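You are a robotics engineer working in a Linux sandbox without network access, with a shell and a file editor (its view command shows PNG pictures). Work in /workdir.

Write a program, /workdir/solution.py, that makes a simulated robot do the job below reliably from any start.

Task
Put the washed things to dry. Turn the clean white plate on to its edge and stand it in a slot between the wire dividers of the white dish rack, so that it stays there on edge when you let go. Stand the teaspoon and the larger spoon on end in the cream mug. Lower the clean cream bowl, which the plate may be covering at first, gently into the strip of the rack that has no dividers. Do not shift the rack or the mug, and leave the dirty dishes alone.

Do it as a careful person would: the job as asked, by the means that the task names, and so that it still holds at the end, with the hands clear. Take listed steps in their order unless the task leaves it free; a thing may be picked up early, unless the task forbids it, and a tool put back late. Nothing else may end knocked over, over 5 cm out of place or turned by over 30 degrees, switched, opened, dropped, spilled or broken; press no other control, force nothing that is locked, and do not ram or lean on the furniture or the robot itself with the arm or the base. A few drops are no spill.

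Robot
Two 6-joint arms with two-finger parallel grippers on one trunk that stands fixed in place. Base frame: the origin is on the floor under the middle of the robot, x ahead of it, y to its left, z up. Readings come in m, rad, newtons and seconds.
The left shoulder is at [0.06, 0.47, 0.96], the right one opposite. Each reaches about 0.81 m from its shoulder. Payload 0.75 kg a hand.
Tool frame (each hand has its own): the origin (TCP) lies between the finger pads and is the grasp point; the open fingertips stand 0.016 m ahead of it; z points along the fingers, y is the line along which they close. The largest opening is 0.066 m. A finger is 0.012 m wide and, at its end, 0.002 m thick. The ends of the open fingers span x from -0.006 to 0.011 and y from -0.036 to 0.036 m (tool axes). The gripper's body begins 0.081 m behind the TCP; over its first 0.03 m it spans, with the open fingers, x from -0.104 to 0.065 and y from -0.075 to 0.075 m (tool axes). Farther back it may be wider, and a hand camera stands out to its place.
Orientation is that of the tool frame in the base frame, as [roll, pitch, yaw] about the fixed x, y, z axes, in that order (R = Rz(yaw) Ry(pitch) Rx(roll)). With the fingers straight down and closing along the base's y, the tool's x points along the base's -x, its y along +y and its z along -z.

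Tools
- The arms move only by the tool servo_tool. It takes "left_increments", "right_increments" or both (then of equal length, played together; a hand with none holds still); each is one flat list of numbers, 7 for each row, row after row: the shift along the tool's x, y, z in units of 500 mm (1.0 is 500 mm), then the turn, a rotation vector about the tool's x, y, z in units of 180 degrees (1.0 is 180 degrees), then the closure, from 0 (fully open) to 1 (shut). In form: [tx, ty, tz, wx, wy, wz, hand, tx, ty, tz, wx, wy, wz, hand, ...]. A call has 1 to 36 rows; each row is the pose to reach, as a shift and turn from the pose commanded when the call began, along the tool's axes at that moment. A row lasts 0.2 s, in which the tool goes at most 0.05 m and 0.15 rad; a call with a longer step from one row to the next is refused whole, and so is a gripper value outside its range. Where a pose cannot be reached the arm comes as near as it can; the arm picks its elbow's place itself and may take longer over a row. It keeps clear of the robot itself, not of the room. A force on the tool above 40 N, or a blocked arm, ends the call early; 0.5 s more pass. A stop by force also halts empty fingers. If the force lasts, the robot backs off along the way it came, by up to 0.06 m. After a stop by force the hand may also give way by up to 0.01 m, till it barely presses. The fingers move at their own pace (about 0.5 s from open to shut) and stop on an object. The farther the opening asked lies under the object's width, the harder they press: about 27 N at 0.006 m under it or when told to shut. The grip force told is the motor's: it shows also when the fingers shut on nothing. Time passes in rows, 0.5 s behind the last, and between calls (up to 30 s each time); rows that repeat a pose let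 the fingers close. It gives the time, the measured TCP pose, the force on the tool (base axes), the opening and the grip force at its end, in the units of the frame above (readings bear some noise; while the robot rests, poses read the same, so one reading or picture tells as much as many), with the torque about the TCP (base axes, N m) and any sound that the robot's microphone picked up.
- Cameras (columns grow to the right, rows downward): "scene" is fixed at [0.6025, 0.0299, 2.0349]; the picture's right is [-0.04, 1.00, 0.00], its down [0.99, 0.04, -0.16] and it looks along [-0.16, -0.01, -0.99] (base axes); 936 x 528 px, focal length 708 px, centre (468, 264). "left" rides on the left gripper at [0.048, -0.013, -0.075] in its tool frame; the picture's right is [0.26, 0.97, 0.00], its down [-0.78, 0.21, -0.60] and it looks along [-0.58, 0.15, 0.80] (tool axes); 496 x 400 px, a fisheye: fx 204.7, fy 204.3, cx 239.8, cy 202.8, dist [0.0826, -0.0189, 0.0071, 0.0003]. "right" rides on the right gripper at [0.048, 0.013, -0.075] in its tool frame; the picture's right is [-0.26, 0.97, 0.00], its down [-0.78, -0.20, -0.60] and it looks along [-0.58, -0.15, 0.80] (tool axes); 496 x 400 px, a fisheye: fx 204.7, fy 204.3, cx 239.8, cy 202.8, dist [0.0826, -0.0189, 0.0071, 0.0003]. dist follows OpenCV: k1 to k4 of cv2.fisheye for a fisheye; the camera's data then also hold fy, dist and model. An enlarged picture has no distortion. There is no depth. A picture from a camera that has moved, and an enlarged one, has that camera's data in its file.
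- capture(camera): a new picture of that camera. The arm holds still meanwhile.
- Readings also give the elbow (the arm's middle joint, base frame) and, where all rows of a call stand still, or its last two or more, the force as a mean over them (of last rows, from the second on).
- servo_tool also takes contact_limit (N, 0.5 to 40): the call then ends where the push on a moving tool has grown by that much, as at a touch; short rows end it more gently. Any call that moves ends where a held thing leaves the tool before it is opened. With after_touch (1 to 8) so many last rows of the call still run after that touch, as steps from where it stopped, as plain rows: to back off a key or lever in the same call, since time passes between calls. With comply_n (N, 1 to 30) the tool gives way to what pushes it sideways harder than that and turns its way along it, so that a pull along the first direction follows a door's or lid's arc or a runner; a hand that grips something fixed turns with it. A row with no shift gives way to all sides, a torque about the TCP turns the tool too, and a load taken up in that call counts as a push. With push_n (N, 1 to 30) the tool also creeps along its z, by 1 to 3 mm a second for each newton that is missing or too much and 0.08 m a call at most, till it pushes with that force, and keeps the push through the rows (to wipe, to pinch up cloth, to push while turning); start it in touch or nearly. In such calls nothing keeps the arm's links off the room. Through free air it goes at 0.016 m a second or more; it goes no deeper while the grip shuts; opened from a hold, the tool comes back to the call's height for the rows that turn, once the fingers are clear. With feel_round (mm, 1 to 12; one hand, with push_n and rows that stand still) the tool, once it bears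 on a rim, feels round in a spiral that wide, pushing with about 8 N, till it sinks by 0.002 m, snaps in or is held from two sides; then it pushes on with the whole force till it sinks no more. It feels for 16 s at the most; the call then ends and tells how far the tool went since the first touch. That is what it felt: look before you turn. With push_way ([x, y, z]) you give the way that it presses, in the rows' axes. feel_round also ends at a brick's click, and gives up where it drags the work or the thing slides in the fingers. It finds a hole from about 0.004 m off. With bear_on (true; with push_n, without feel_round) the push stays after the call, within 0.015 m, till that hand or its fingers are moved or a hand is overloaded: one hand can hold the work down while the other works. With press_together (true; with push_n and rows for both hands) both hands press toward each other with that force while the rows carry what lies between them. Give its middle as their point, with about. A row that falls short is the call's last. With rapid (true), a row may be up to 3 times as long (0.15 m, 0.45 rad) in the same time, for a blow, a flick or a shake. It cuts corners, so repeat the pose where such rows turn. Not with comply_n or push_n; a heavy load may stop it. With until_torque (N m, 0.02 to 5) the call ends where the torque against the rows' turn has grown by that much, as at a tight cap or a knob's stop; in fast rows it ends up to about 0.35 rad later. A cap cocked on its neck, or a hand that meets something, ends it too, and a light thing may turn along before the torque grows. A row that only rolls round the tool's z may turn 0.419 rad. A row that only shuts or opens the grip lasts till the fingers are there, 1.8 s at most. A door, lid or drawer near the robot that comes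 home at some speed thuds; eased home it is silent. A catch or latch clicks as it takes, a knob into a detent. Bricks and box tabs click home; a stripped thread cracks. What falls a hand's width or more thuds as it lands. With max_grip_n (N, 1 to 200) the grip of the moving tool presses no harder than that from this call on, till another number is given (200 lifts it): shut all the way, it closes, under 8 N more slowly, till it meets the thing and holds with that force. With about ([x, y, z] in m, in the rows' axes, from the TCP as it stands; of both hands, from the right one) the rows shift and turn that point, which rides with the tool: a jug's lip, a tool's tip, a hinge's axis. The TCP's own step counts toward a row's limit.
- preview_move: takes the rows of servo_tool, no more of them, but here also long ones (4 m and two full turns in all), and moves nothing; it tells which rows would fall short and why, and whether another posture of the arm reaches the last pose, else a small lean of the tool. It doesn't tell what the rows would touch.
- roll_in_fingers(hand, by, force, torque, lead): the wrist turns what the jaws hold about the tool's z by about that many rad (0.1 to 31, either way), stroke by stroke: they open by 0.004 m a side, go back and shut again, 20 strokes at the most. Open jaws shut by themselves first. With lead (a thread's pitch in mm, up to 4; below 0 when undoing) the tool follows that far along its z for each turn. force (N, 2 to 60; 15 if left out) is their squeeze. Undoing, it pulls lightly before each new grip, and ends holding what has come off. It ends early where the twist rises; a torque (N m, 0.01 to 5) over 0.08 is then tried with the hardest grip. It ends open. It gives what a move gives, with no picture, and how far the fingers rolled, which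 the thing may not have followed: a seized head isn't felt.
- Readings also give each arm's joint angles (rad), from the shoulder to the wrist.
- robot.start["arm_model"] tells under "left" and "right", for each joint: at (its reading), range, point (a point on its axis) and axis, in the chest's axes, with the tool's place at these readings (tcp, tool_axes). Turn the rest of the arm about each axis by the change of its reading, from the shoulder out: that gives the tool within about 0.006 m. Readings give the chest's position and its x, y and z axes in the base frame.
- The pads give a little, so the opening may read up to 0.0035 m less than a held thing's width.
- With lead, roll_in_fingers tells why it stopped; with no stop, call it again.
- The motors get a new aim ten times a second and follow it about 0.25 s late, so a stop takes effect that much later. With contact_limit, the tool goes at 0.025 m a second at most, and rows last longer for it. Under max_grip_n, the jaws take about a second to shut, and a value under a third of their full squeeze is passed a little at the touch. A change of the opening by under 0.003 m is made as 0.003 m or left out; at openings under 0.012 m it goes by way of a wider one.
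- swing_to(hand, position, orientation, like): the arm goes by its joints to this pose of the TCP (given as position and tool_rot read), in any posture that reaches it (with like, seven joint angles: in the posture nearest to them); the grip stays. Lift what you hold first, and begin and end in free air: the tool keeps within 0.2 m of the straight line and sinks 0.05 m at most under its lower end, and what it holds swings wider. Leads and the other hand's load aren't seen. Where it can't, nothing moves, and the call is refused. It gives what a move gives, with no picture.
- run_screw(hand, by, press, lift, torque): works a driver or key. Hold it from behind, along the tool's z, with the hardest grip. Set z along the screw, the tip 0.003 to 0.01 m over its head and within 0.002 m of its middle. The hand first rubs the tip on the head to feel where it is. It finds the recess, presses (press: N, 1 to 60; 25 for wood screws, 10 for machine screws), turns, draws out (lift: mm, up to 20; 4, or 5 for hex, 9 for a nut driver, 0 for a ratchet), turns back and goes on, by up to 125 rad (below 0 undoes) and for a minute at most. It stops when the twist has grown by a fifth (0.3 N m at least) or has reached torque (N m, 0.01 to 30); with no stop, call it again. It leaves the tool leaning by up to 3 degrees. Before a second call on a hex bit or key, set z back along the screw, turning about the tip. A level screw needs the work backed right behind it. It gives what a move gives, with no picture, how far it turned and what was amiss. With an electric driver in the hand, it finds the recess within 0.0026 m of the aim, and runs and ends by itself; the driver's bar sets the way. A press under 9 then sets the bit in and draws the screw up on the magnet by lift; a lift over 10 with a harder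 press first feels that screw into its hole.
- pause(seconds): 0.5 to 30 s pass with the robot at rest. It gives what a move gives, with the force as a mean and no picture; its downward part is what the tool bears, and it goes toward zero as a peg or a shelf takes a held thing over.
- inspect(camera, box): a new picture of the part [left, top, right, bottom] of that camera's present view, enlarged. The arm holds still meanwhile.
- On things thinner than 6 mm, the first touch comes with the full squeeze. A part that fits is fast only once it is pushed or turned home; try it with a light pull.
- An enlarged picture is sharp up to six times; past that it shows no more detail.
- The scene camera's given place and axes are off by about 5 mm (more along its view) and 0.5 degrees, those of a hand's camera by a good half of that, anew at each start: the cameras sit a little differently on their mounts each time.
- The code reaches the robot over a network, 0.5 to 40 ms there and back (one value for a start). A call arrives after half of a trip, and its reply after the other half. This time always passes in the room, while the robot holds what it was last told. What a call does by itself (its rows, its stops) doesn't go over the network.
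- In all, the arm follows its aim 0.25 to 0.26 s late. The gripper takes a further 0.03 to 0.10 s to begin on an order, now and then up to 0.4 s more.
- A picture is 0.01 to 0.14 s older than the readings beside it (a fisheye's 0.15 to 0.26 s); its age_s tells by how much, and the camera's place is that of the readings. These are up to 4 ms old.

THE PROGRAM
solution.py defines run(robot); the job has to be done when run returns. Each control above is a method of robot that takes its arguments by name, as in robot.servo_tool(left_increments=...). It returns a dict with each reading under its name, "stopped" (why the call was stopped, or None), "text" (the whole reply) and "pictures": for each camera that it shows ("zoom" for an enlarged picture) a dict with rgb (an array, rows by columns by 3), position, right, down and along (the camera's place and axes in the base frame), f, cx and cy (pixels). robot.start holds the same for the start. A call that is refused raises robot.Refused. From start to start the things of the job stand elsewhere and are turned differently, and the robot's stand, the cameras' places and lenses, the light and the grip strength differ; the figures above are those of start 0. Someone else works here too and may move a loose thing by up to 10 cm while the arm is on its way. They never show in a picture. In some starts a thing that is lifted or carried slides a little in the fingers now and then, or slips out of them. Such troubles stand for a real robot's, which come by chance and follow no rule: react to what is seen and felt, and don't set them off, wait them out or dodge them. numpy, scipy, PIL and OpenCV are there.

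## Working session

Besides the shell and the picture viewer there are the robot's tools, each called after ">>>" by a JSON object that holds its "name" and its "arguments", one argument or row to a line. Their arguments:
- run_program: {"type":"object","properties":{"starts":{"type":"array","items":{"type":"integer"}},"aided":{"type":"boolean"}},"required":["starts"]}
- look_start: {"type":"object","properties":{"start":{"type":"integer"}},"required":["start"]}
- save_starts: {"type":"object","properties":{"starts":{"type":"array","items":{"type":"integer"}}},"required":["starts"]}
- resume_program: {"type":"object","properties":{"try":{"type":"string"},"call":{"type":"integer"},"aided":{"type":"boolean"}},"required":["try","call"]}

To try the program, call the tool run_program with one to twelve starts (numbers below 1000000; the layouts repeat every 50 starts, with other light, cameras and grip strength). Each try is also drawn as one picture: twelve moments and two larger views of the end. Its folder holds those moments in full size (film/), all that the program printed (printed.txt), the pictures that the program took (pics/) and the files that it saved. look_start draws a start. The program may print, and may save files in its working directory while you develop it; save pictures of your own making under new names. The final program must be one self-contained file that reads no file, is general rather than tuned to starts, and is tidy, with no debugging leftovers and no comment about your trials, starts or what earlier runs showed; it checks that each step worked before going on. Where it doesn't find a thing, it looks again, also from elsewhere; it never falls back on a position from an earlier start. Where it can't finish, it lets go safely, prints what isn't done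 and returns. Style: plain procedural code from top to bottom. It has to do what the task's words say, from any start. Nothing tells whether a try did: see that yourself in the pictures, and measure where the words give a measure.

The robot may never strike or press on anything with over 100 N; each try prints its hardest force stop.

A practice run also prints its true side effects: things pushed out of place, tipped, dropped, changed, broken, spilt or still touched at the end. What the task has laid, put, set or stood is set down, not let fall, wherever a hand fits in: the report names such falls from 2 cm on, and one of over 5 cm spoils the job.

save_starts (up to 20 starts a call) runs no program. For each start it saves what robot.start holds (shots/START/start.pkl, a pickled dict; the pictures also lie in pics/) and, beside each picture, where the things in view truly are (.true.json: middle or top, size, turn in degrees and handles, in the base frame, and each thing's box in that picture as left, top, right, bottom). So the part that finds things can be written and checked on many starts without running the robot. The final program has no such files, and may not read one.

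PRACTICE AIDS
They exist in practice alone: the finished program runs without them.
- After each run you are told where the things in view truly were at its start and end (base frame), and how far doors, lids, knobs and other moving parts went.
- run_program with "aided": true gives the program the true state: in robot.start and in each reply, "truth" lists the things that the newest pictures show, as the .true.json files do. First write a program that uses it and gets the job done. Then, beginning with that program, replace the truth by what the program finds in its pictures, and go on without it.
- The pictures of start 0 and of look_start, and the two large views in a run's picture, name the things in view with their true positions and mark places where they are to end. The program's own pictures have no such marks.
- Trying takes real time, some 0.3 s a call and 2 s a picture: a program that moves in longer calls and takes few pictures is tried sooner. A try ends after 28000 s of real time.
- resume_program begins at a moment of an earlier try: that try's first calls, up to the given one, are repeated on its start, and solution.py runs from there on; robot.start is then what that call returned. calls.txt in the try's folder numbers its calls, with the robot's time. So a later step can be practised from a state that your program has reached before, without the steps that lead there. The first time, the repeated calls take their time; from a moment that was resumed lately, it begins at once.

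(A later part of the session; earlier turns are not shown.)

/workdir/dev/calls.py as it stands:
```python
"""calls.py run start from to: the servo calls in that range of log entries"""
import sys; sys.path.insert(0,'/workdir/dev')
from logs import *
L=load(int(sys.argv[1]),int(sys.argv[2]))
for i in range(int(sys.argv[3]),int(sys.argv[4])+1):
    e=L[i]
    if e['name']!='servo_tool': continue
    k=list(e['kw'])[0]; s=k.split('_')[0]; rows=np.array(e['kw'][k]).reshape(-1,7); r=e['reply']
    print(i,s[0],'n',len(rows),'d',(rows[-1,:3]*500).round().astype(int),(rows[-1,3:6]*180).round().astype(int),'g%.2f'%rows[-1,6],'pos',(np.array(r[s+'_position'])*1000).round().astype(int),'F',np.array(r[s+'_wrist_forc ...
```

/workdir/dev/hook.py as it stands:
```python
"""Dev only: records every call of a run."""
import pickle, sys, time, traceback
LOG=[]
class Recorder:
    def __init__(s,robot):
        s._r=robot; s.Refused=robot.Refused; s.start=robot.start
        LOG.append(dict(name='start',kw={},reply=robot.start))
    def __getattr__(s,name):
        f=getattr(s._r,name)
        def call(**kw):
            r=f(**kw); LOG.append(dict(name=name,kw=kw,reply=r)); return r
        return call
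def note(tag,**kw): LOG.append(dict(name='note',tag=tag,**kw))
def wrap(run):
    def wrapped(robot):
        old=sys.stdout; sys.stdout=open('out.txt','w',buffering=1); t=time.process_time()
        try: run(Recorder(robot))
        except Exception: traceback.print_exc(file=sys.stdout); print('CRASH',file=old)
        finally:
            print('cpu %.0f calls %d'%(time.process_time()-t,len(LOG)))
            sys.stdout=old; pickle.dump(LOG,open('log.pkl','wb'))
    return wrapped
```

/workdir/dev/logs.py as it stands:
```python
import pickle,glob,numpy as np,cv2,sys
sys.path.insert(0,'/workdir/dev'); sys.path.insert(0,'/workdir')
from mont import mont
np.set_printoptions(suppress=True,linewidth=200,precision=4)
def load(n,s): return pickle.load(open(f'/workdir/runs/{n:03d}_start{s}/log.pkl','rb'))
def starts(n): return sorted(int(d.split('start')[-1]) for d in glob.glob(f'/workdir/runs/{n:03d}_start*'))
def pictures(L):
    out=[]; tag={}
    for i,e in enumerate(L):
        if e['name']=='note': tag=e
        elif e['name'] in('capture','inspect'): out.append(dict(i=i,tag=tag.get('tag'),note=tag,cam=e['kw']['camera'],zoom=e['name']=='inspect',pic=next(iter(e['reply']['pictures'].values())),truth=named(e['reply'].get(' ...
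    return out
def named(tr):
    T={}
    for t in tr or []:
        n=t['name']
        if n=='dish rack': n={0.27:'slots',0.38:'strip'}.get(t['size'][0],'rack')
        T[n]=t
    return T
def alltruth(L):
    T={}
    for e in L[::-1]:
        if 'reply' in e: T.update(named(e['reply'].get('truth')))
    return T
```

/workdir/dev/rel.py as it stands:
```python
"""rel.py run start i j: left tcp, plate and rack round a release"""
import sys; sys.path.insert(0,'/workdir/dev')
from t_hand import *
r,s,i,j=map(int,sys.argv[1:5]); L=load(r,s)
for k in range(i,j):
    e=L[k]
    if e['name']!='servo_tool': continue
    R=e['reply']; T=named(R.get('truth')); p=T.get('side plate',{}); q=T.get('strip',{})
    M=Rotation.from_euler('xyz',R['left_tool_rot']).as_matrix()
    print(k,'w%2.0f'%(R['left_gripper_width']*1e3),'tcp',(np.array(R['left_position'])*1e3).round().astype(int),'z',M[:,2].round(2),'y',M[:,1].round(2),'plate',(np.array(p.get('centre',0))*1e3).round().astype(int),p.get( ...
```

```bash
cd /workdir; cat > dev/shifts.py <<'E'
"""shifts.py runs: rack shift by phase"""
import sys; sys.path.insert(0,'/workdir/dev')
import logs,numpy as np
for r in map(int,sys.argv[1:]):
  for s in logs.starts(r):
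    L=logs.load(r,s); last=None; ph='start'; D={}
    for i,e in enumerate(L):
        if 'held' in e: ph=e['held'][0]
        elif e['name']=='servo_tool' and ph in('plate','bowl','spoon','teaspoon'): ph='after '+ph
        t=logs.named(e.get('reply',{}).get('truth')).get('strip')
        if t:
            p=np.array(t['top'][:2])*1000
            if last is not None: D[ph]=D.get(ph,0)+p-last
            last=p
    print(s,{k:v.round().astype(int).tolist() for k,v in D.items() if np.abs(v).max()>1.5},end='; ')
E
python3 dev/shifts.py 34 36 38; echo; python3 dev/rel.py 38 119 110 126 | cut -c1-150; python3 dev/calls.py 38 119 512 532 | cut -c1-100;  python3 dev/insert.py 38 bowl | grep "^119" | tail -14
```

```text
61 {'after bowl': [-3, 2]}; 68 {}; 100 {}; 101 {'bowl': [3, -1]}; 102 {}; 103 {}; 104 {}; 105 {'after plate': [0, -2], 'bowl': [-2, -1]}; 106 {'bowl': [2, 0]}; 107 {'after plate': [0, -2]}; 108 {}; 109 {}; 110 {}; 112 {'after plate': [-1, -5]}; 113 {'after plate': [0, -2]}; 114 {'after plate': [0, -4]}; 116 {}; 117 {'bowl': [-1, -5]}; 118 {}; 119 {'after plate': [0, -5], 'after bowl': [0, -2]}; 120 {}; 121 {}; 122 {'after plate': [0, -2]}; 123 {}; 124 {}; 125 {'after bowl': [2, 1]}; 126 {'bowl': [-3, -1]}; 127 {'after plate': [-2, 1]}; 
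110 w 4 tcp [ 407  136 1142] z [ 0.41 -0.34 -0.85] y [-0.16 -0.94  0.3 ] plate [ 432  136 1056] 87 -9.0 rack [298  30]
111 w 4 tcp [ 406  136 1140] z [ 0.41 -0.34 -0.85] y [-0.16 -0.94  0.3 ] plate [ 431  136 1054] 87 -9.0 rack [298  30]
112 w 4 tcp [ 407  135 1132] z [ 0.4  -0.34 -0.85] y [-0.17 -0.94  0.3 ] plate [ 432  135 1046] 86 -9.0 rack [298  30]
113 w 4 tcp [ 408  135 1127] z [ 0.4  -0.34 -0.85] y [-0.17 -0.94  0.3 ] plate [ 432  136 1041] 86 -9.0 rack [298  30]
114 w 4 tcp [ 408  135 1122] z [ 0.4  -0.34 -0.85] y [-0.17 -0.94  0.3 ] plate [ 433  136 1036] 86 -9.0 rack [298  30]
115 w 4 tcp [ 408  135 1116] z [ 0.4  -0.34 -0.85] y [-0.17 -0.94  0.29] plate [ 432  136 1031] 86 -10.0 rack [298  30]
116 w 4 tcp [ 409  136 1113] z [ 0.4  -0.33 -0.86] y [-0.17 -0.94  0.29] plate [ 433  137 1027] 86 -10.0 rack [298  30]
117 w66 tcp [ 410  136 1113] z [ 0.4  -0.33 -0.85] y [-0.17 -0.94  0.29] plate [ 427  132 1021] 80 -14.0 rack [298  28]
118 w66 tcp [ 410  136 1112] z [ 0.4  -0.33 -0.86] y [-0.17 -0.94  0.29] plate [ 425  132 1020] 81 -13.0 rack [298  27]
119 w66 tcp [ 405  138 1116] z [ 0.4  -0.33 -0.86] y [-0.17 -0.94  0.28] plate [ 426  130 1020] 80 -15.0 rack [298  27]
120 w66 tcp [ 403  139 1124] z [ 0.4  -0.34 -0.85] y [-0.17 -0.94  0.29] plate [ 424  131 1020] 82 -11.0 rack [298  26]
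121 w66 tcp [ 402  141 1130] z [ 0.4  -0.33 -0.86] y [-0.17 -0.94  0.29] plate [ 428  129 1020] 81 -13.0 rack [298  25]
122 w66 tcp [ 398  144 1136] z [ 0.4  -0.33 -0.85] y [-0.17 -0.94  0.29] plate [ 428  129 1020] 81 -13.0 rack [298  25]
123 w66 tcp [ 395  147 1141] z [ 0.4  -0.33 -0.85] y [-0.17 -0.94  0.29] plate [ 428  129 1020] 81 -13.0 rack [298  25]
124 w66 tcp [ 381  158 1174] z [ 0.39 -0.33 -0.86] y [-0.17 -0.94  0.29] plate [ 428  129 1020] 81 -13.0 rack [298  25]
125 w66 tcp [ 372  337 1213] z [ 0.35 -0.13 -0.93] y [0.92 0.24 0.31] plate [ 428  129 1020] 81 -13.0 rack [298  25]
512 l n 1 d [ 2 -1  4] [ 1  2 -1] g1.00 pos [ 334  -39 1009] F [-9 20 -9] w0.0106 bend1.41 
513 l n 1 d [2 1 3] [ 0  1 -1] g1.00 pos [ 334  -40 1006] F [-10  20  -8] w0.0106 bend1.40 
514 l n 1 d [2 1 3] [0 0 0] g1.00 pos [ 334  -40 1004] F [-6  9 -2] w0.0106 bend1.40 
515 l n 1 d [2 1 3] [0 0 0] g1.00 pos [ 335  -42 1004] F [ 1 -1  3] w0.0106 bend1.40 
516 l n 1 d [2 1 3] [0 0 0] g1.00 pos [ 334  -43 1000] F [0 0 2] w0.0106 bend1.41 
517 l n 1 d [2 1 3] [0 0 0] g1.00 pos [334 -43 998] F [ 2 -4  5] w0.0106 bend1.41 
518 l n 1 d [2 1 3] [0 0 0] g1.00 pos [335 -43 993] F [ 2 -3  5] w0.0106 bend1.42 
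519 l n 1 d [2 1 3] [0 0 0] g1.00 pos [335 -43 990] F [ 2 -3  5] w0.0106 bend1.42 
520 l n 1 d [2 1 3] [0 0 0] g1.00 pos [335 -44 988] F [ 3 -4  6] w0.0103 bend1.43 
521 l n 1 d [2 1 3] [0 0 0] g1.00 pos [335 -44 986] F [ 2 -3  7] w0.0103 bend1.44 
522 l n 1 d [1 1 2] [0 0 0] g1.00 pos [335 -44 985] F [ 1 -3  7] w0.0103 bend1.44 
523 l n 3 d [0 0 0] [0 0 0] g0.45 pos [335 -44 984] F [ 2 -1  6] w0.0363 bend1.44 
524 l n 1 d [-4 -2 -6] [0 0 0] g0.45 pos [334 -42 983] F [-6 12 -5] w0.0363 bend1.44 
525 l n 1 d [-7 -3 -6] [ 0 -1  0] g0.45 pos [335 -44 988] F [-7 14 -6] w0.0363 bend1.43 
526 l n 1 d [-4 -2 -6] [0 0 0] g0.45 pos [335 -44 990] F [-5  8 -7] w0.0363 bend1.42 
527 l n 1 d [-3 -2 -5] [0 0 0] g0.45 pos [336 -44 991] F [-1  5 -7] w0.0363 bend1.41 
528 l n 1 d [-3 -2 -6] [0 0 1] g0.45 pos [334 -44 992] F [  0   1 -10] w0.0363 bend1.41 
529 l n 1 d [-4 -2 -6] [ 0 -1  0] g0.45 pos [334 -45 998] F [ -1   1 -11] w0.0363 bend1.41 
530 l n 1 d [-4 -1 -5] [0 0 0] g0.45 pos [ 335  -44 1006] F [  0   2 -10] w0.0363 bend1.40 
531 l n 1 d [-4 -2 -6] [0 1 0] g0.45 pos [ 335  -43 1012] F [  1   1 -10] w0.0363 bend1.38 
532 l n 1 d [-4 -3 -6] [0 0 0] g0.45 pos [ 334  -44 1020] F [  1   1 -10] w0.0363 bend1.36 
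119 509 true [ -73 -118   94] 12 41.0 bel [ -75 -120   90] 8 90 F [ 2 -3  5]
119 510 true [ -75 -118   90] 10 41.0 bel [ -77 -119   86] 7 -90 F [-4  8 -2]
119 511 true [ -76 -116   83] 8 41.0 bel [ -78 -118   79] 5 -85 F [-10  19  -8]
119 512 true [ -77 -117   79] 6 40.0 bel [ -79 -118   75] 2 -79 F [-9 20 -9]
119 513 true [ -78 -117   78] 4 40.0 bel [ -80 -119   74] 1 -89 F [-10  20  -8]
119 514 true [ -78 -118   76] 4 40.0 bel [ -80 -119   72] 0 -75 F [-6  9 -2]
119 515 true [ -76 -120   76] 4 40.0 bel [ -79 -121   72] 1 68 F [ 1 -1  3]
119 516 true [ -77 -121   73] 4 40.0 bel [ -79 -122   69] 1 60 F [0 0 2]
119 517 true [ -77 -121   70] 4 40.0 bel [ -80 -122   66] 0 69 F [ 2 -4  5]
119 518 true [ -77 -120   66] 4 40.0 bel [ -79 -122   61] 1 58 F [ 2 -3  5]
119 519 true [ -76 -120   63] 4 40.0 bel [ -79 -122   58] 1 58 F [ 2 -3  5]
119 520 true [ -76 -121   60] 4 40.0 bel [ -79 -122   56] 1 51 F [ 3 -4  6]
119 521 true [ -76 -121   59] 4 40.0 bel [ -79 -123   55] 1 38 F [ 2 -3  7]
119 522 true [ -76 -122   58] 4 40.0 bel [ -79 -123   53] 1 34 F [ 1 -3  7]
```

```bash
cd /workdir; ls; wc -l src/*.py solution.py
```

```text
dev
pics
runs
shots
solution.py
src
src_old1
src_old2
src_old3
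src_old4
src_old5
src_old6
start0
view
    90 src/0_shapes.py
   208 src/1_base.py
   153 src/2_plan.py
   151 src/2b_moves.py
   188 src/3_see.py
   307 src/4_find.py
   267 src/5_job.py
  1452 solution.py
  2816 total
```

```bash
cd /workdir; cat src/1_base.py src/0_shapes.py src/2_plan.py
```

```text
"""Puts the washed things to dry: plate on edge in the rack, spoons in the mug, bowl in the rack.

Things are found by fitting outlines to pictures. The rack's wires tell where a camera truly is,
which corrects the arm's readings. Grips, resting places and routes are searched for against a
model of the hand and of the things. Poses are 4 x 4 matrices, lengths metres, angles radians.
"""
from functools import cache, partial
from types import SimpleNamespace

import cv2
import numpy as np
from scipy.spatial.transform import Rotation

X, Y, Z = 0, 1, 2
DEG = np.pi / 180
COUNTER = 0.9
RANDOM = np.random.default_rng(0)


class Trouble(Exception):
    """A step did not work."""


# ---------------------------------------------------------------------------------- geometry

def shift(x=0.0, y=0.0, z=0.0):
    offset = np.stack(np.broadcast_arrays(x, y, z), -1)
    pose = np.tile(np.eye(4), offset.shape[:-1] + (1, 1))
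    pose[..., :3, 3] = offset
    return pose


def turn(axis, angle):
    i, j = (axis + 1) % 3, (axis + 2) % 3
    pose = np.tile(np.eye(4), np.shape(angle) + (1, 1))
    pose[..., i, i] = pose[..., j, j] = np.cos(angle)
    pose[..., j, i], pose[..., i, j] = np.sin(angle), -np.sin(angle)
    return pose


def nudge(pose, step):
    """The pose shifted by step[:3] and turned about its own origin by step[3:], in base axes."""
    spin = Rotation.from_rotvec(step[..., 3:]).as_matrix() @ pose[..., :3, :3]
    moved = shift(*(pose[..., :3, 3] + step[..., :3]).T)
    moved[..., :3, :3] = spin
    return moved


def difference(pose, other):
    """The step that nudges the other pose on to this one."""
    spin = Rotation.from_matrix(pose[:3, :3] @ other[:3, :3].T).as_rotvec()
    return np.r_[pose[:3, 3] - other[:3, 3], spin]


def carry(pose, points):
    return points @ pose[..., :3, :3].swapaxes(-1, -2) + pose[..., None, :3, 3]


def length(vectors):
    return np.linalg.norm(vectors, axis=-1)


def excess(value):
    return np.maximum(value, 0)


def search(cost, low, high, tries=600, rounds=40, size=40):
    """Differential evolution: the cheapest parameters between low and high, and their cost."""
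    pool = RANDOM.uniform(low, high, (tries, len(low)))
    pool[0] = (np.array(low) + high) / 2
    value = np.concatenate([cost(part.T) for part in np.array_split(pool, 1 + tries // 300)])
    keep = np.argsort(value)[:size]
    pool, value = pool[keep], value[keep]
    for _ in range(rounds):
        leaders = pool[RANDOM.choice(np.argsort(value)[:size // 5], size)]
        one, two = pool[RANDOM.integers(size, size=(2, size))]
        trial = pool + RANDOM.uniform(0.3, 0.9, (size, 1)) * (leaders - pool + one - two)
        trial = np.clip(trial, low, high)
        tried = cost(trial.T)
        better = tried < value
        pool[better], value[better] = trial[better], tried[better]
    return pool[value.argmin()], value.min()


# ---------------------------------------------------------------------------------- the arms

UPPER_ARM, ELBOW_OFFSET = np.hypot(0.06, 0.3), np.arctan2(0.06, 0.3)
FOREARM, HAND, WIDEST = 0.3, 0.1997, 0.066
LOWEST = np.array([-2.9, -1.6, 0.55, -2.9, 0.3, -2.9])
HIGHEST = np.array([2.9, 1.15, 3.0, 2.9, 2.08, 2.9])
# An arm's error is an offset for each joint and a shift of the shoulder.
NO_ERROR = np.zeros(9)
LIKELY_ERROR = np.r_[[0.5 * DEG] * 3, [2.2 * DEG] * 3, 0.01, 0.01, 0.004]

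# Balls (x, y, z, radius) that fill a finger, from its inner face, and the rest of the hand.
FINGER = np.array([(0, .0015, .0135, .0025), (.007, .0015, .0135, .0025), (.004, .004, .001, .007),
                   (.0045, .007, -.012, .01), (.004, .011, -.028, .014), (.004, .013, -.045, .018),
                   (.003, .014, -.065, .022)])
PALM = np.array([(x, y, -.093, .022) for x in (-.017, .014) for y in (-.056, -.028, 0, .028, .056)]
                + [(x, y, -.083, .01) for x in (-.026, 0, .023) for y in (-.068, .068)]
                + [(-.087, 0, -.117, .036), (-.05, 0, -.12, .03), (.052, -.013, -.08, .018),
                   (.052, .013, -.08, .018), (.045, 0, -.11, .025)]
                + [(0, 0, z, .04) for z in (-.13, -.165, -.2, -.235)])


def forward(arm, joints, error=NO_ERROR):
    """The forearm's frame at the elbow and the tool's pose for joint readings (..., 6)."""
    base, lift, bend, twist, pitch, roll = np.moveaxis(joints + error[:6], -1, 0)
    upper_arm = shift(*arm.shoulder + error[6:]) @ turn(Z, base) @ turn(Y, lift)
    elbow = upper_arm @ shift(0.06, 0, 0.3) @ turn(Y, bend)
    wrist = elbow @ shift(z=FOREARM) @ turn(Z, twist) @ turn(Y, pitch) @ turn(Z, roll)
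    return elbow, wrist @ shift(z=HAND)


def solve(arm, tool, error=NO_ERROR):
    """The joint readings for a tool pose. Out of reach, the elbow overshoots its limit."""
    wrist = tool[..., :3, 3] - HAND * tool[..., :3, 2]
    x, y, z = np.moveaxis(wrist - arm.shoulder - error[6:], -1, 0)
    span = (x * x + y * y + z * z - UPPER_ARM ** 2 - FOREARM ** 2) / (2 * UPPER_ARM * FOREARM)
    fold = np.arccos(np.clip(span, -1, 1))
    base, bend = np.arctan2(y, x), fold + ELBOW_OFFSET
    lift = np.arctan2(np.hypot(x, y), z) - ELBOW_OFFSET
    lift = lift - np.arctan2(FOREARM * np.sin(fold), UPPER_ARM + FOREARM * np.cos(fold))
    rest = turn(Y, -lift - bend) @ turn(Z, -base) @ tool
    twist = np.arctan2(rest[..., 1, 2], rest[..., 0, 2])
    pitch = np.arccos(np.clip(rest[..., 2, 2], -1, 1))
    roll = np.arctan2(rest[..., 2, 1], -rest[..., 2, 0])
    return np.stack([base, lift, bend - excess(span - 1), twist, pitch, roll], -1) - error[:6]


def hand_balls(opening):
    finger = FINGER + [0, opening / 2, 0, 0]
    return np.vstack([finger, finger * [1, -1, 1, 1], PALM])


def take_reading(arm, reply):
    arm.read = shift(*reply[arm.side + "_position"])
    arm.read[:3, :3] = Rotation.from_euler("xyz", reply[arm.side + "_tool_rot"]).as_matrix()
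    arm.width, arm.support = reply[arm.side + "_gripper_width"], reply[arm.side + "_wrist_force"][Z]


def true_pose(arm):
    return forward(arm, solve(arm, arm.read), arm.error)[1]


def learn_error(arm, hand):
    """Changes the arm's error in the likeliest way that explains a sighting of the hand."""
    joints, believed = solve(arm, arm.read), true_pose(arm)
    slope = np.array([difference(forward(arm, joints, arm.error + probe)[1], believed)
                      for probe in 0.01 * np.diag(LIKELY_ERROR)]).T / 0.01
    arm.error = arm.error + LIKELY_ERROR * (np.linalg.pinv(slope) @ difference(hand, believed))


def follow(arm, poses):
    """Commands these tool poses one after the other."""
    for first in range(0, len(poses), 18):
        part = poses[first:first + 18]
        rows = np.linalg.inv(arm.aim) @ part
        rows = np.c_[rows[:, :3, 3] / 0.5, Rotation.from_matrix(rows[:, :3, :3]).as_rotvec() / np.pi,
                     np.full(len(part), 1 - arm.opening / WIDEST)]
        reply = arm.robot.servo_tool(**{arm.side + "_increments": rows.ravel().tolist()})
        take_reading(arm, reply)
        arm.aim = part[-1]
        if reply["stopped"] or "out of reach" in reply["text"]:
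            arm.aim = arm.read
            raise Trouble(f"the {arm.side} arm {reply['stopped'] or 'fell short'}")


def joints_for(arm, pose):
    """The joint readings that bring the hand to a true pose, or as near to it as is safe."""
    return np.clip(solve(arm, pose, arm.error), LOWEST - 0.1, HIGHEST + 0.1)


def stepped(start, step, stride):
    count = int(max(length(step[:3]) / stride, length(step[3:]) / 0.08)) + 1
    return nudge(start, np.outer(np.arange(1, count + 1) / count, step))


def slide(arm, goal, stride=0.02):
    """Moves straight to a true pose. The soft arm trails its command, so it goes by the reading."""
    follow(arm, stepped(arm.aim, difference(forward(arm, joints_for(arm, goal))[1], arm.read), stride))


def creep(arm, way, stride, touch=0, play=0):
    """Feels its way through true poses, stride millimetres at a time, till they end or it is held up.

    Friction alone can stall the arm for some steps, so only on the last millimetres, where a touch
    is expected, does it stop at the first sign of one. Once held up, it stops pressing. Toward the
    end it lets itself be guided off its way by some play, so as not to shove what guides it.
    """
    legs = zip([true_pose(arm), *way], way)
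    path = np.vstack([stepped(start, difference(end, start), 0.001) for start, end in legs])
    done = stalls = 0
    while done < len(path) - 2:
        support = arm.support
        slack = np.repeat([play, 4 * play], 3) * (len(path) - done < 2 * touch)
        guided = np.clip(difference(true_pose(arm), path[done]), -slack, slack)
        slide(arm, nudge(path[min(done + stride, len(path) - 1)], guided))
        nearest = length(path[:, :3, 3] - true_pose(arm)[:3, 3]).argmin()
        done, stalls = max(done, nearest), stalls + 1 if nearest < done + stride / 3 else 0
        touches = len(path) - done < touch and (stalls > 1 or arm.support > support + 8)
        if touches or stalls > 6 or arm.support > 20:
            return follow(arm, stepped(arm.aim, difference(arm.read, arm.aim), 0.02))


def set_grip(arm, opening):
    arm.opening = opening
    follow(arm, np.array([arm.aim] * 3))


# ---------------------------------------------------------------------------------- the things
# Frames: the rack's and the mug's lie on the counter under their middles, x toward the dividers or
# the handle. The plate's and the bowl's lie in the middle of the rim, z out of the hollow. A
# spoon's lies on the counter under its middle, x toward its bowl.

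def strokes(corners, spacing):
    """A line through corners, cut into short strokes (count, 2, 3)."""
    corners = np.array(corners, float)
    run = np.r_[0, length(np.diff(corners, axis=0)).cumsum()]
    cuts = np.linspace(0, run[-1], int(run[-1] / spacing) + 2)
    points = np.stack([np.interp(cuts, run, column) for column in corners.T], -1)
    return np.stack([points[:-1], points[1:]], 1)


def ring(radius, z, count):
    angle = np.linspace(0, 2 * np.pi, count + 1)
    points = np.c_[radius * np.cos(angle), radius * np.sin(angle), np.full(count + 1, z)]
    return np.stack([points[:-1], points[1:]], 1)


def rack_wires():
    wires = []
    for a, b, z in ((.157, .207, .122), (.1553, .2052, .073), (.1518, .2017, .022)):
        for side in (-1, 1):
            wires += [strokes([(side * a, -.18, z), (side * a, .18, z)], .03),
                      strokes([(-.13, side * b, z), (.13, side * b, z)], .02)]
    wires += [strokes([(a, -.19, .0184), (a, .19, .0184)], .05) for a in (-.088, -.003, .099)]
    for b in np.r_[-.175, -.145, DIVIDERS]:
        wires.append(strokes([(-.135, b, .0214), (.135, b, .0214)], .05))
        wires += [strokes([(side * .1506, b, .035), (side * .1566, b, .115)], .05) for side in (-1, 1)]
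    for b in DIVIDERS:
        wires.append(strokes([(.015, b - .0045, .096), (.081, b - .0045, .096)], .025))
        wires += [strokes([(a, b - .0003, .03), (a, b - .0027, .075)], .05) for a in (-.003, .099)]
    return np.vstack(wires)


def spoon_outline(scale):
    """The edges of a spoon's handle and of its bowl."""
    along, height, half_width = SPOON_SHAPE.T * scale
    sides = [np.c_[along, side * half_width, height] for side in (1, -1)]
    neck = half_width[1:].argmin() + 1
    handle = np.vstack([sides[0][neck::-1], sides[1][:neck + 1]])
    bowl = np.vstack([sides[0][neck + 1:], sides[1][:neck:-1]])
    return [strokes(handle, 0.005 * scale), strokes(bowl, 0.004 * scale)]


def spoon_probes(scale):
    """Points left of, on and right of a spoon's handle, and inside, near and round its bowl's rim."""
    along, height, half_width = SPOON_SHAPE.T * scale
    places = np.linspace(along[1], along[6], 24)
    handle = [np.c_[places, share * np.interp(places, along, half_width) + gap, np.interp(places, along, height)]
              for share, gap in ((-1, -0.005), (-0.5, 0), (0.5, 0), (1, 0.005))]
    bowl = [ring(1, 1, 24)[:, 0] * (scale * np.array([0.029 * share, 0.019 * share, z]) + [gap, gap, 0])
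            + [0.065 * scale, 0, 0] for share, z, gap in ((0.45, 0.005, 0), (0.85, 0.011, 0), (1, 0.012, 0.004))]
    return np.array(handle + bowl)


DIVIDERS, DIVIDER_LEAN = -0.095 + 0.03 * np.arange(10), 3.2 * DEG
RACK_FEET = np.array([(a, b, 0) for a in (-0.125, 0.125) for b in (-0.175, 0.175)])
# Place along the large spoon, height over the counter and half width.
SPOON_SHAPE = np.array([(-94.5, 2, 2.5), (-90.5, 2, 5), (-80, 2.5, 5.4), (-55, 4, 5.4), (-30, 8, 4.4),
                        (0, 13, 3.1), (27, 16, 2.3), (35, 14, 3.5), (40, 14, 11), (50, 13, 17.3),
                        (60, 12.5, 19.3), (70, 12, 18.7), (80, 11.5, 15.8), (90, 11, 9.3),
                        (94.5, 11, 3.5)]) / 1000
SPOON_SCALE = {"teaspoon": 0.74, "spoon": 1.0}
OUTLINES = {"rack": [rack_wires()],
            "plate": [ring(0.0995, -0.001, 90)],
            "bowl": [ring(0.0748, -0.002, 72)],
            "mug": [np.vstack([ring(0.0394, 0.094, 40), ring(0.0356, 0.094, 40)])],
            "teaspoon": spoon_outline(SPOON_SCALE["teaspoon"]),
            "spoon": spoon_outline(SPOON_SCALE["spoon"])}
MUG_HANDLE = np.vstack([strokes([(.045, y, .083), (.055, y, .082), (.066, y, .072), (.071, y, .055),
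                                 (.066, y, .04)], 0.003) for y in (-0.007, 0.007)])
PROBES = {name: spoon_probes(scale) for name, scale in SPOON_SCALE.items()}


def filling(*rings):
    """Balls (x, y, z, radius) that stand for a round thing, from rings (radius, z, count, thickness)."""
    return np.vstack([np.c_[ring(r, z, count)[:, 0], np.full(count, size)] for r, z, count, size in rings])


BALLS = {"plate": filling((.096, -.003, 24, .004), (.06, -.015, 8, .005)),
         "bowl": filling((.071, -.004, 20, .004), (.058, -.03, 12, .007), (.03, -.06, 6, .006)),
         "mug": filling((.036, .002, 12, .004), (.036, .092, 12, .004)),
         "rack": np.array([(a, b, z, .003) for a in np.linspace(-.16, .16, 5) for b in np.linspace(-.21, .21, 5)
                           for z in (.015, .125)]),
         **{name: scale * np.insert(SPOON_SHAPE[[0, 3, 5, 7, 10, 13]], 1, 0, axis=1)
            for name, scale in SPOON_SCALE.items()}}


# ---------------------------------------------------------------------------------- planning

def solid(one, two):
    """Distance to the body that lies inside two surfaces which meet at right angles."""
    return np.hypot(excess(one), excess(two)) + np.minimum(np.maximum(one, two), 0)


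def distance_to(name, x, y, z):
    """Distance from points, given in a thing's own frame, to that thing."""
    if name == "rack":
        outline = solid(abs(x) - 0.135, abs(y) - 0.185) - 0.02
        dividers = solid(solid(abs(x - 0.048) - 0.053, abs(y - 0.04) - 0.137), z - 0.099)
        return np.minimum(solid(abs(outline) - 0.005, z - 0.125), dividers)
    if name == "mug":
        handle = solid(solid(abs(x - 0.058) - 0.02, abs(y) - 0.007), z - 0.088)
        return np.minimum(solid(abs(np.hypot(x, y) - 0.037) - 0.002, z - 0.095), handle)
    if name == "plate":
        return solid(np.hypot(x, y) - 0.1, abs(z + 0.01) - 0.01)
    if name == "bowl":
        return solid(np.hypot(x, y) - 0.075 - 0.3 * np.minimum(z, 0), abs(z + 0.034) - 0.034)
    along, height, half_width = SPOON_SHAPE.T * SPOON_SCALE[name]
    flat = solid(abs(x) - along[-1], abs(y) - np.interp(x, along, half_width))
    return solid(flat, abs(z - np.interp(x, along, height)) - 0.002)


def clearance(world, arm, points, skip):
    """Distance from points to the nearest thing, the other arm or the unexamined surroundings."""
    x, y, z = np.moveaxis(points, -1, 0)
    gap = solid(0.55 - x, COUNTER + 0.6 - z)
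    if "room" not in skip:
        gap = np.minimum(gap, solid(np.minimum(world.left_limit - y, world.middle[X] + 0.3 - x), z - COUNTER - 0.28))
    if "counter" not in skip:
        gap = np.minimum(gap, z - COUNTER)
    for name, pose in world.things.items():
        if name not in skip and name != arm.holds:
            local = carry(np.linalg.inv(pose), points)
            gap = np.minimum(gap, distance_to(name, *np.moveaxis(local, -1, 0)))
    for other in world.arms:
        column = np.hypot(x - other.shoulder[X], y - other.shoulder[Y]) - 0.05
        gap = np.minimum(gap, solid(column, z - other.shoulder[Z] - 0.03))
        if other is not arm:
            elbow = forward(other, solve(other, other.read))[0]
            for centre, radius in ((other.read @ shift(z=-0.11), 0.14), (elbow @ shift(z=0.22), 0.1),
                                   (elbow @ shift(z=0.05), 0.1)):
                gap = np.minimum(gap, length(points - centre[:3, 3]) - radius)
    return gap


def crowding(world, arm, tool, balls, margin, skip=()):
    """How far balls that ride on the tool come inside the margin round things. Near misses count more."""
    gap = (clearance(world, arm, carry(tool, balls[:, :3]), skip) - balls[:, 3]).min(-1)
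    return excess(margin - gap) + 3 * excess(margin / 3 - gap)


def strain(world, arm, joints):
    """How far joint angles pass their limits or bring the forearm near things, in about metres."""
    forearm = np.array([(0, 0, z, 0.045) for z in (0.1, 0.17, 0.24)])
    beyond = (excess(LOWEST - joints) + excess(joints - HIGHEST)).sum(-1)
    lift, bend = joints[..., 1], joints[..., 2]
    ahead = UPPER_ARM * np.sin(lift + ELBOW_OFFSET) + FOREARM * np.sin(lift + bend)
    overhead = 2 * excess(0.12 - ahead)  # With the wrist over the shoulder, the arm can turn inside out.
    return 0.15 * beyond + overhead + crowding(world, arm, forward(arm, joints, arm.error)[0], forearm, 0.02)


def posture_cost(world, arm, poses):
    """The cost of going straight through tool poses (steps, candidates, 4, 4)."""
    joints = solve(arm, np.array(poses), arm.error)
    jumps = excess(abs(np.diff(joints, axis=0)) - 0.7).sum((0, -1))
    effort = abs(joints[0] - solve(arm, arm.aim)).sum(-1)
    stretch = excess(1 - joints[..., 2]).max(0)  # A straight elbow turns friction into false force.
    return strain(world, arm, joints).max(0) + 0.02 * jumps + 0.0002 * effort + 0.08 * stretch ** 2


def outer_balls(arm):
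    """The balls of the hand as it is, and of what it holds."""
    balls = hand_balls(max(arm.opening, arm.width))
    if not arm.holds:
        return balls
    load = BALLS[arm.holds]
    return np.vstack([balls, np.c_[carry(arm.grip, load[:, :3]), load[:, 3]]])


def plan_route(world, arm, goal):
    """Joint angles along a route to a true pose. It comes near to things only toward its ends."""
    ends = np.array([solve(arm, arm.aim), joints_for(arm, goal)])
    balls, marks = outer_balls(arm), np.linspace(0, 1, 36)

    def route(bends, shares):
        waves = np.sin(shares[:, None] * np.pi * [1, 2])
        return ends[0] + shares[:, None] * (ends[1] - ends[0]) + waves @ bends.T.reshape(-1, 2, 6)

    def hazards(bends, margin):
        joints = route(bends, marks)
        tool = forward(arm, joints, arm.error)[1]
        near = crowding(world, arm, tool, balls, margin)
        return near + strain(world, arm, joints) + 2 * load_strain(arm.holds, arm.grip, tool)

    def cost(bends):
        return (hazards(bends, 0.045) ** 2).mean(-1) ** 0.5 + 0.002 * length(bends.T)

    def is_clear(bends, margin, stretch):
        found = hazards(bends, margin)[0]
        return np.all(found < np.maximum(found[0] * (marks < stretch), found[-1] * (marks > 1 - stretch)) + 0.005)

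    best = np.zeros(12)
    if hazards(best, 0)[0, -1] > 0.05:
        raise Trouble(f"the {arm.side} arm has no room where it is to go")
    for reach, rounds in ((0.4, 50), (0.8, 100), (1.2, 150)):
        if is_clear(best, 0.03, 0.3):
            break
        limit = reach * np.r_[np.ones(6), np.full(6, 0.5)]
        best = min(best, search(cost, -limit, limit, 600, rounds)[0], key=cost)
    if not is_clear(best, 0.008, 0.8):
        raise Trouble(f"the {arm.side} arm found no clear route")
    return route(best, np.linspace(0, 1, 400))[0]


def travel(world, arm, goal):
    """Goes through free air to a true pose, more slowly with a load."""
    joints = plan_route(world, arm, goal)
    poses = forward(arm, joints)[1]
    rows = np.maximum(length(np.diff(poses[:, :3, 3], axis=0)) / 0.04,
                      abs(np.diff(joints, axis=0)).sum(-1) / 0.14).cumsum() / (0.7 if arm.holds else 1)
    marks = np.linspace(0, rows[-1], int(rows[-1]) + 2)[1:]
    follow(arm, poses[np.r_[np.searchsorted(rows, marks[:-1]) + 1, -1, -1]])


def load_strain(name, grip, tool):
    """A plate twists between the pads unless it hangs under them; a bowl is kept upright."""
    if name == "plate":
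        lever = tool[..., Z, X] * grip[..., Z, 3] - tool[..., Z, Z] * grip[..., X, 3]
        return excess(abs(lever) - 0.028)
    if name == "bowl":
        return 0.2 * excess(np.cos(20 * DEG) - (tool @ grip)[..., Z, Z])
    return np.zeros(tool.shape[:-2])


def look_over(world, arm, target, distance=0.36, slant=(0.0, 0.0)):
    """Brings the hand's camera over a point, as near to the given slant as the arm can reach."""
    def pose(ahead, aside, back):
        pointing = turn(X, aside) @ turn(Y, np.pi - ahead)
        return shift(*target) @ pointing @ shift(-arm.mount[X, 3], 0, -arm.mount[Z, 3] - back)

    def cost(choice):
        ahead, aside, back = choice
        tool = pose(*choice)
        wish = np.hypot(ahead - slant[0], aside - slant[1]) + 4 * abs(back - distance)
        near = crowding(world, arm, tool, outer_balls(arm), 0.05)
        return posture_cost(world, arm, [tool]) + near + load_strain(arm.holds, arm.grip, tool) + 0.005 * wish

    travel(world, arm, pose(*search(cost, [-0.3, -1.25, 0.2], [1.1, 1.25, 0.75], 600, 30)[0]))
```

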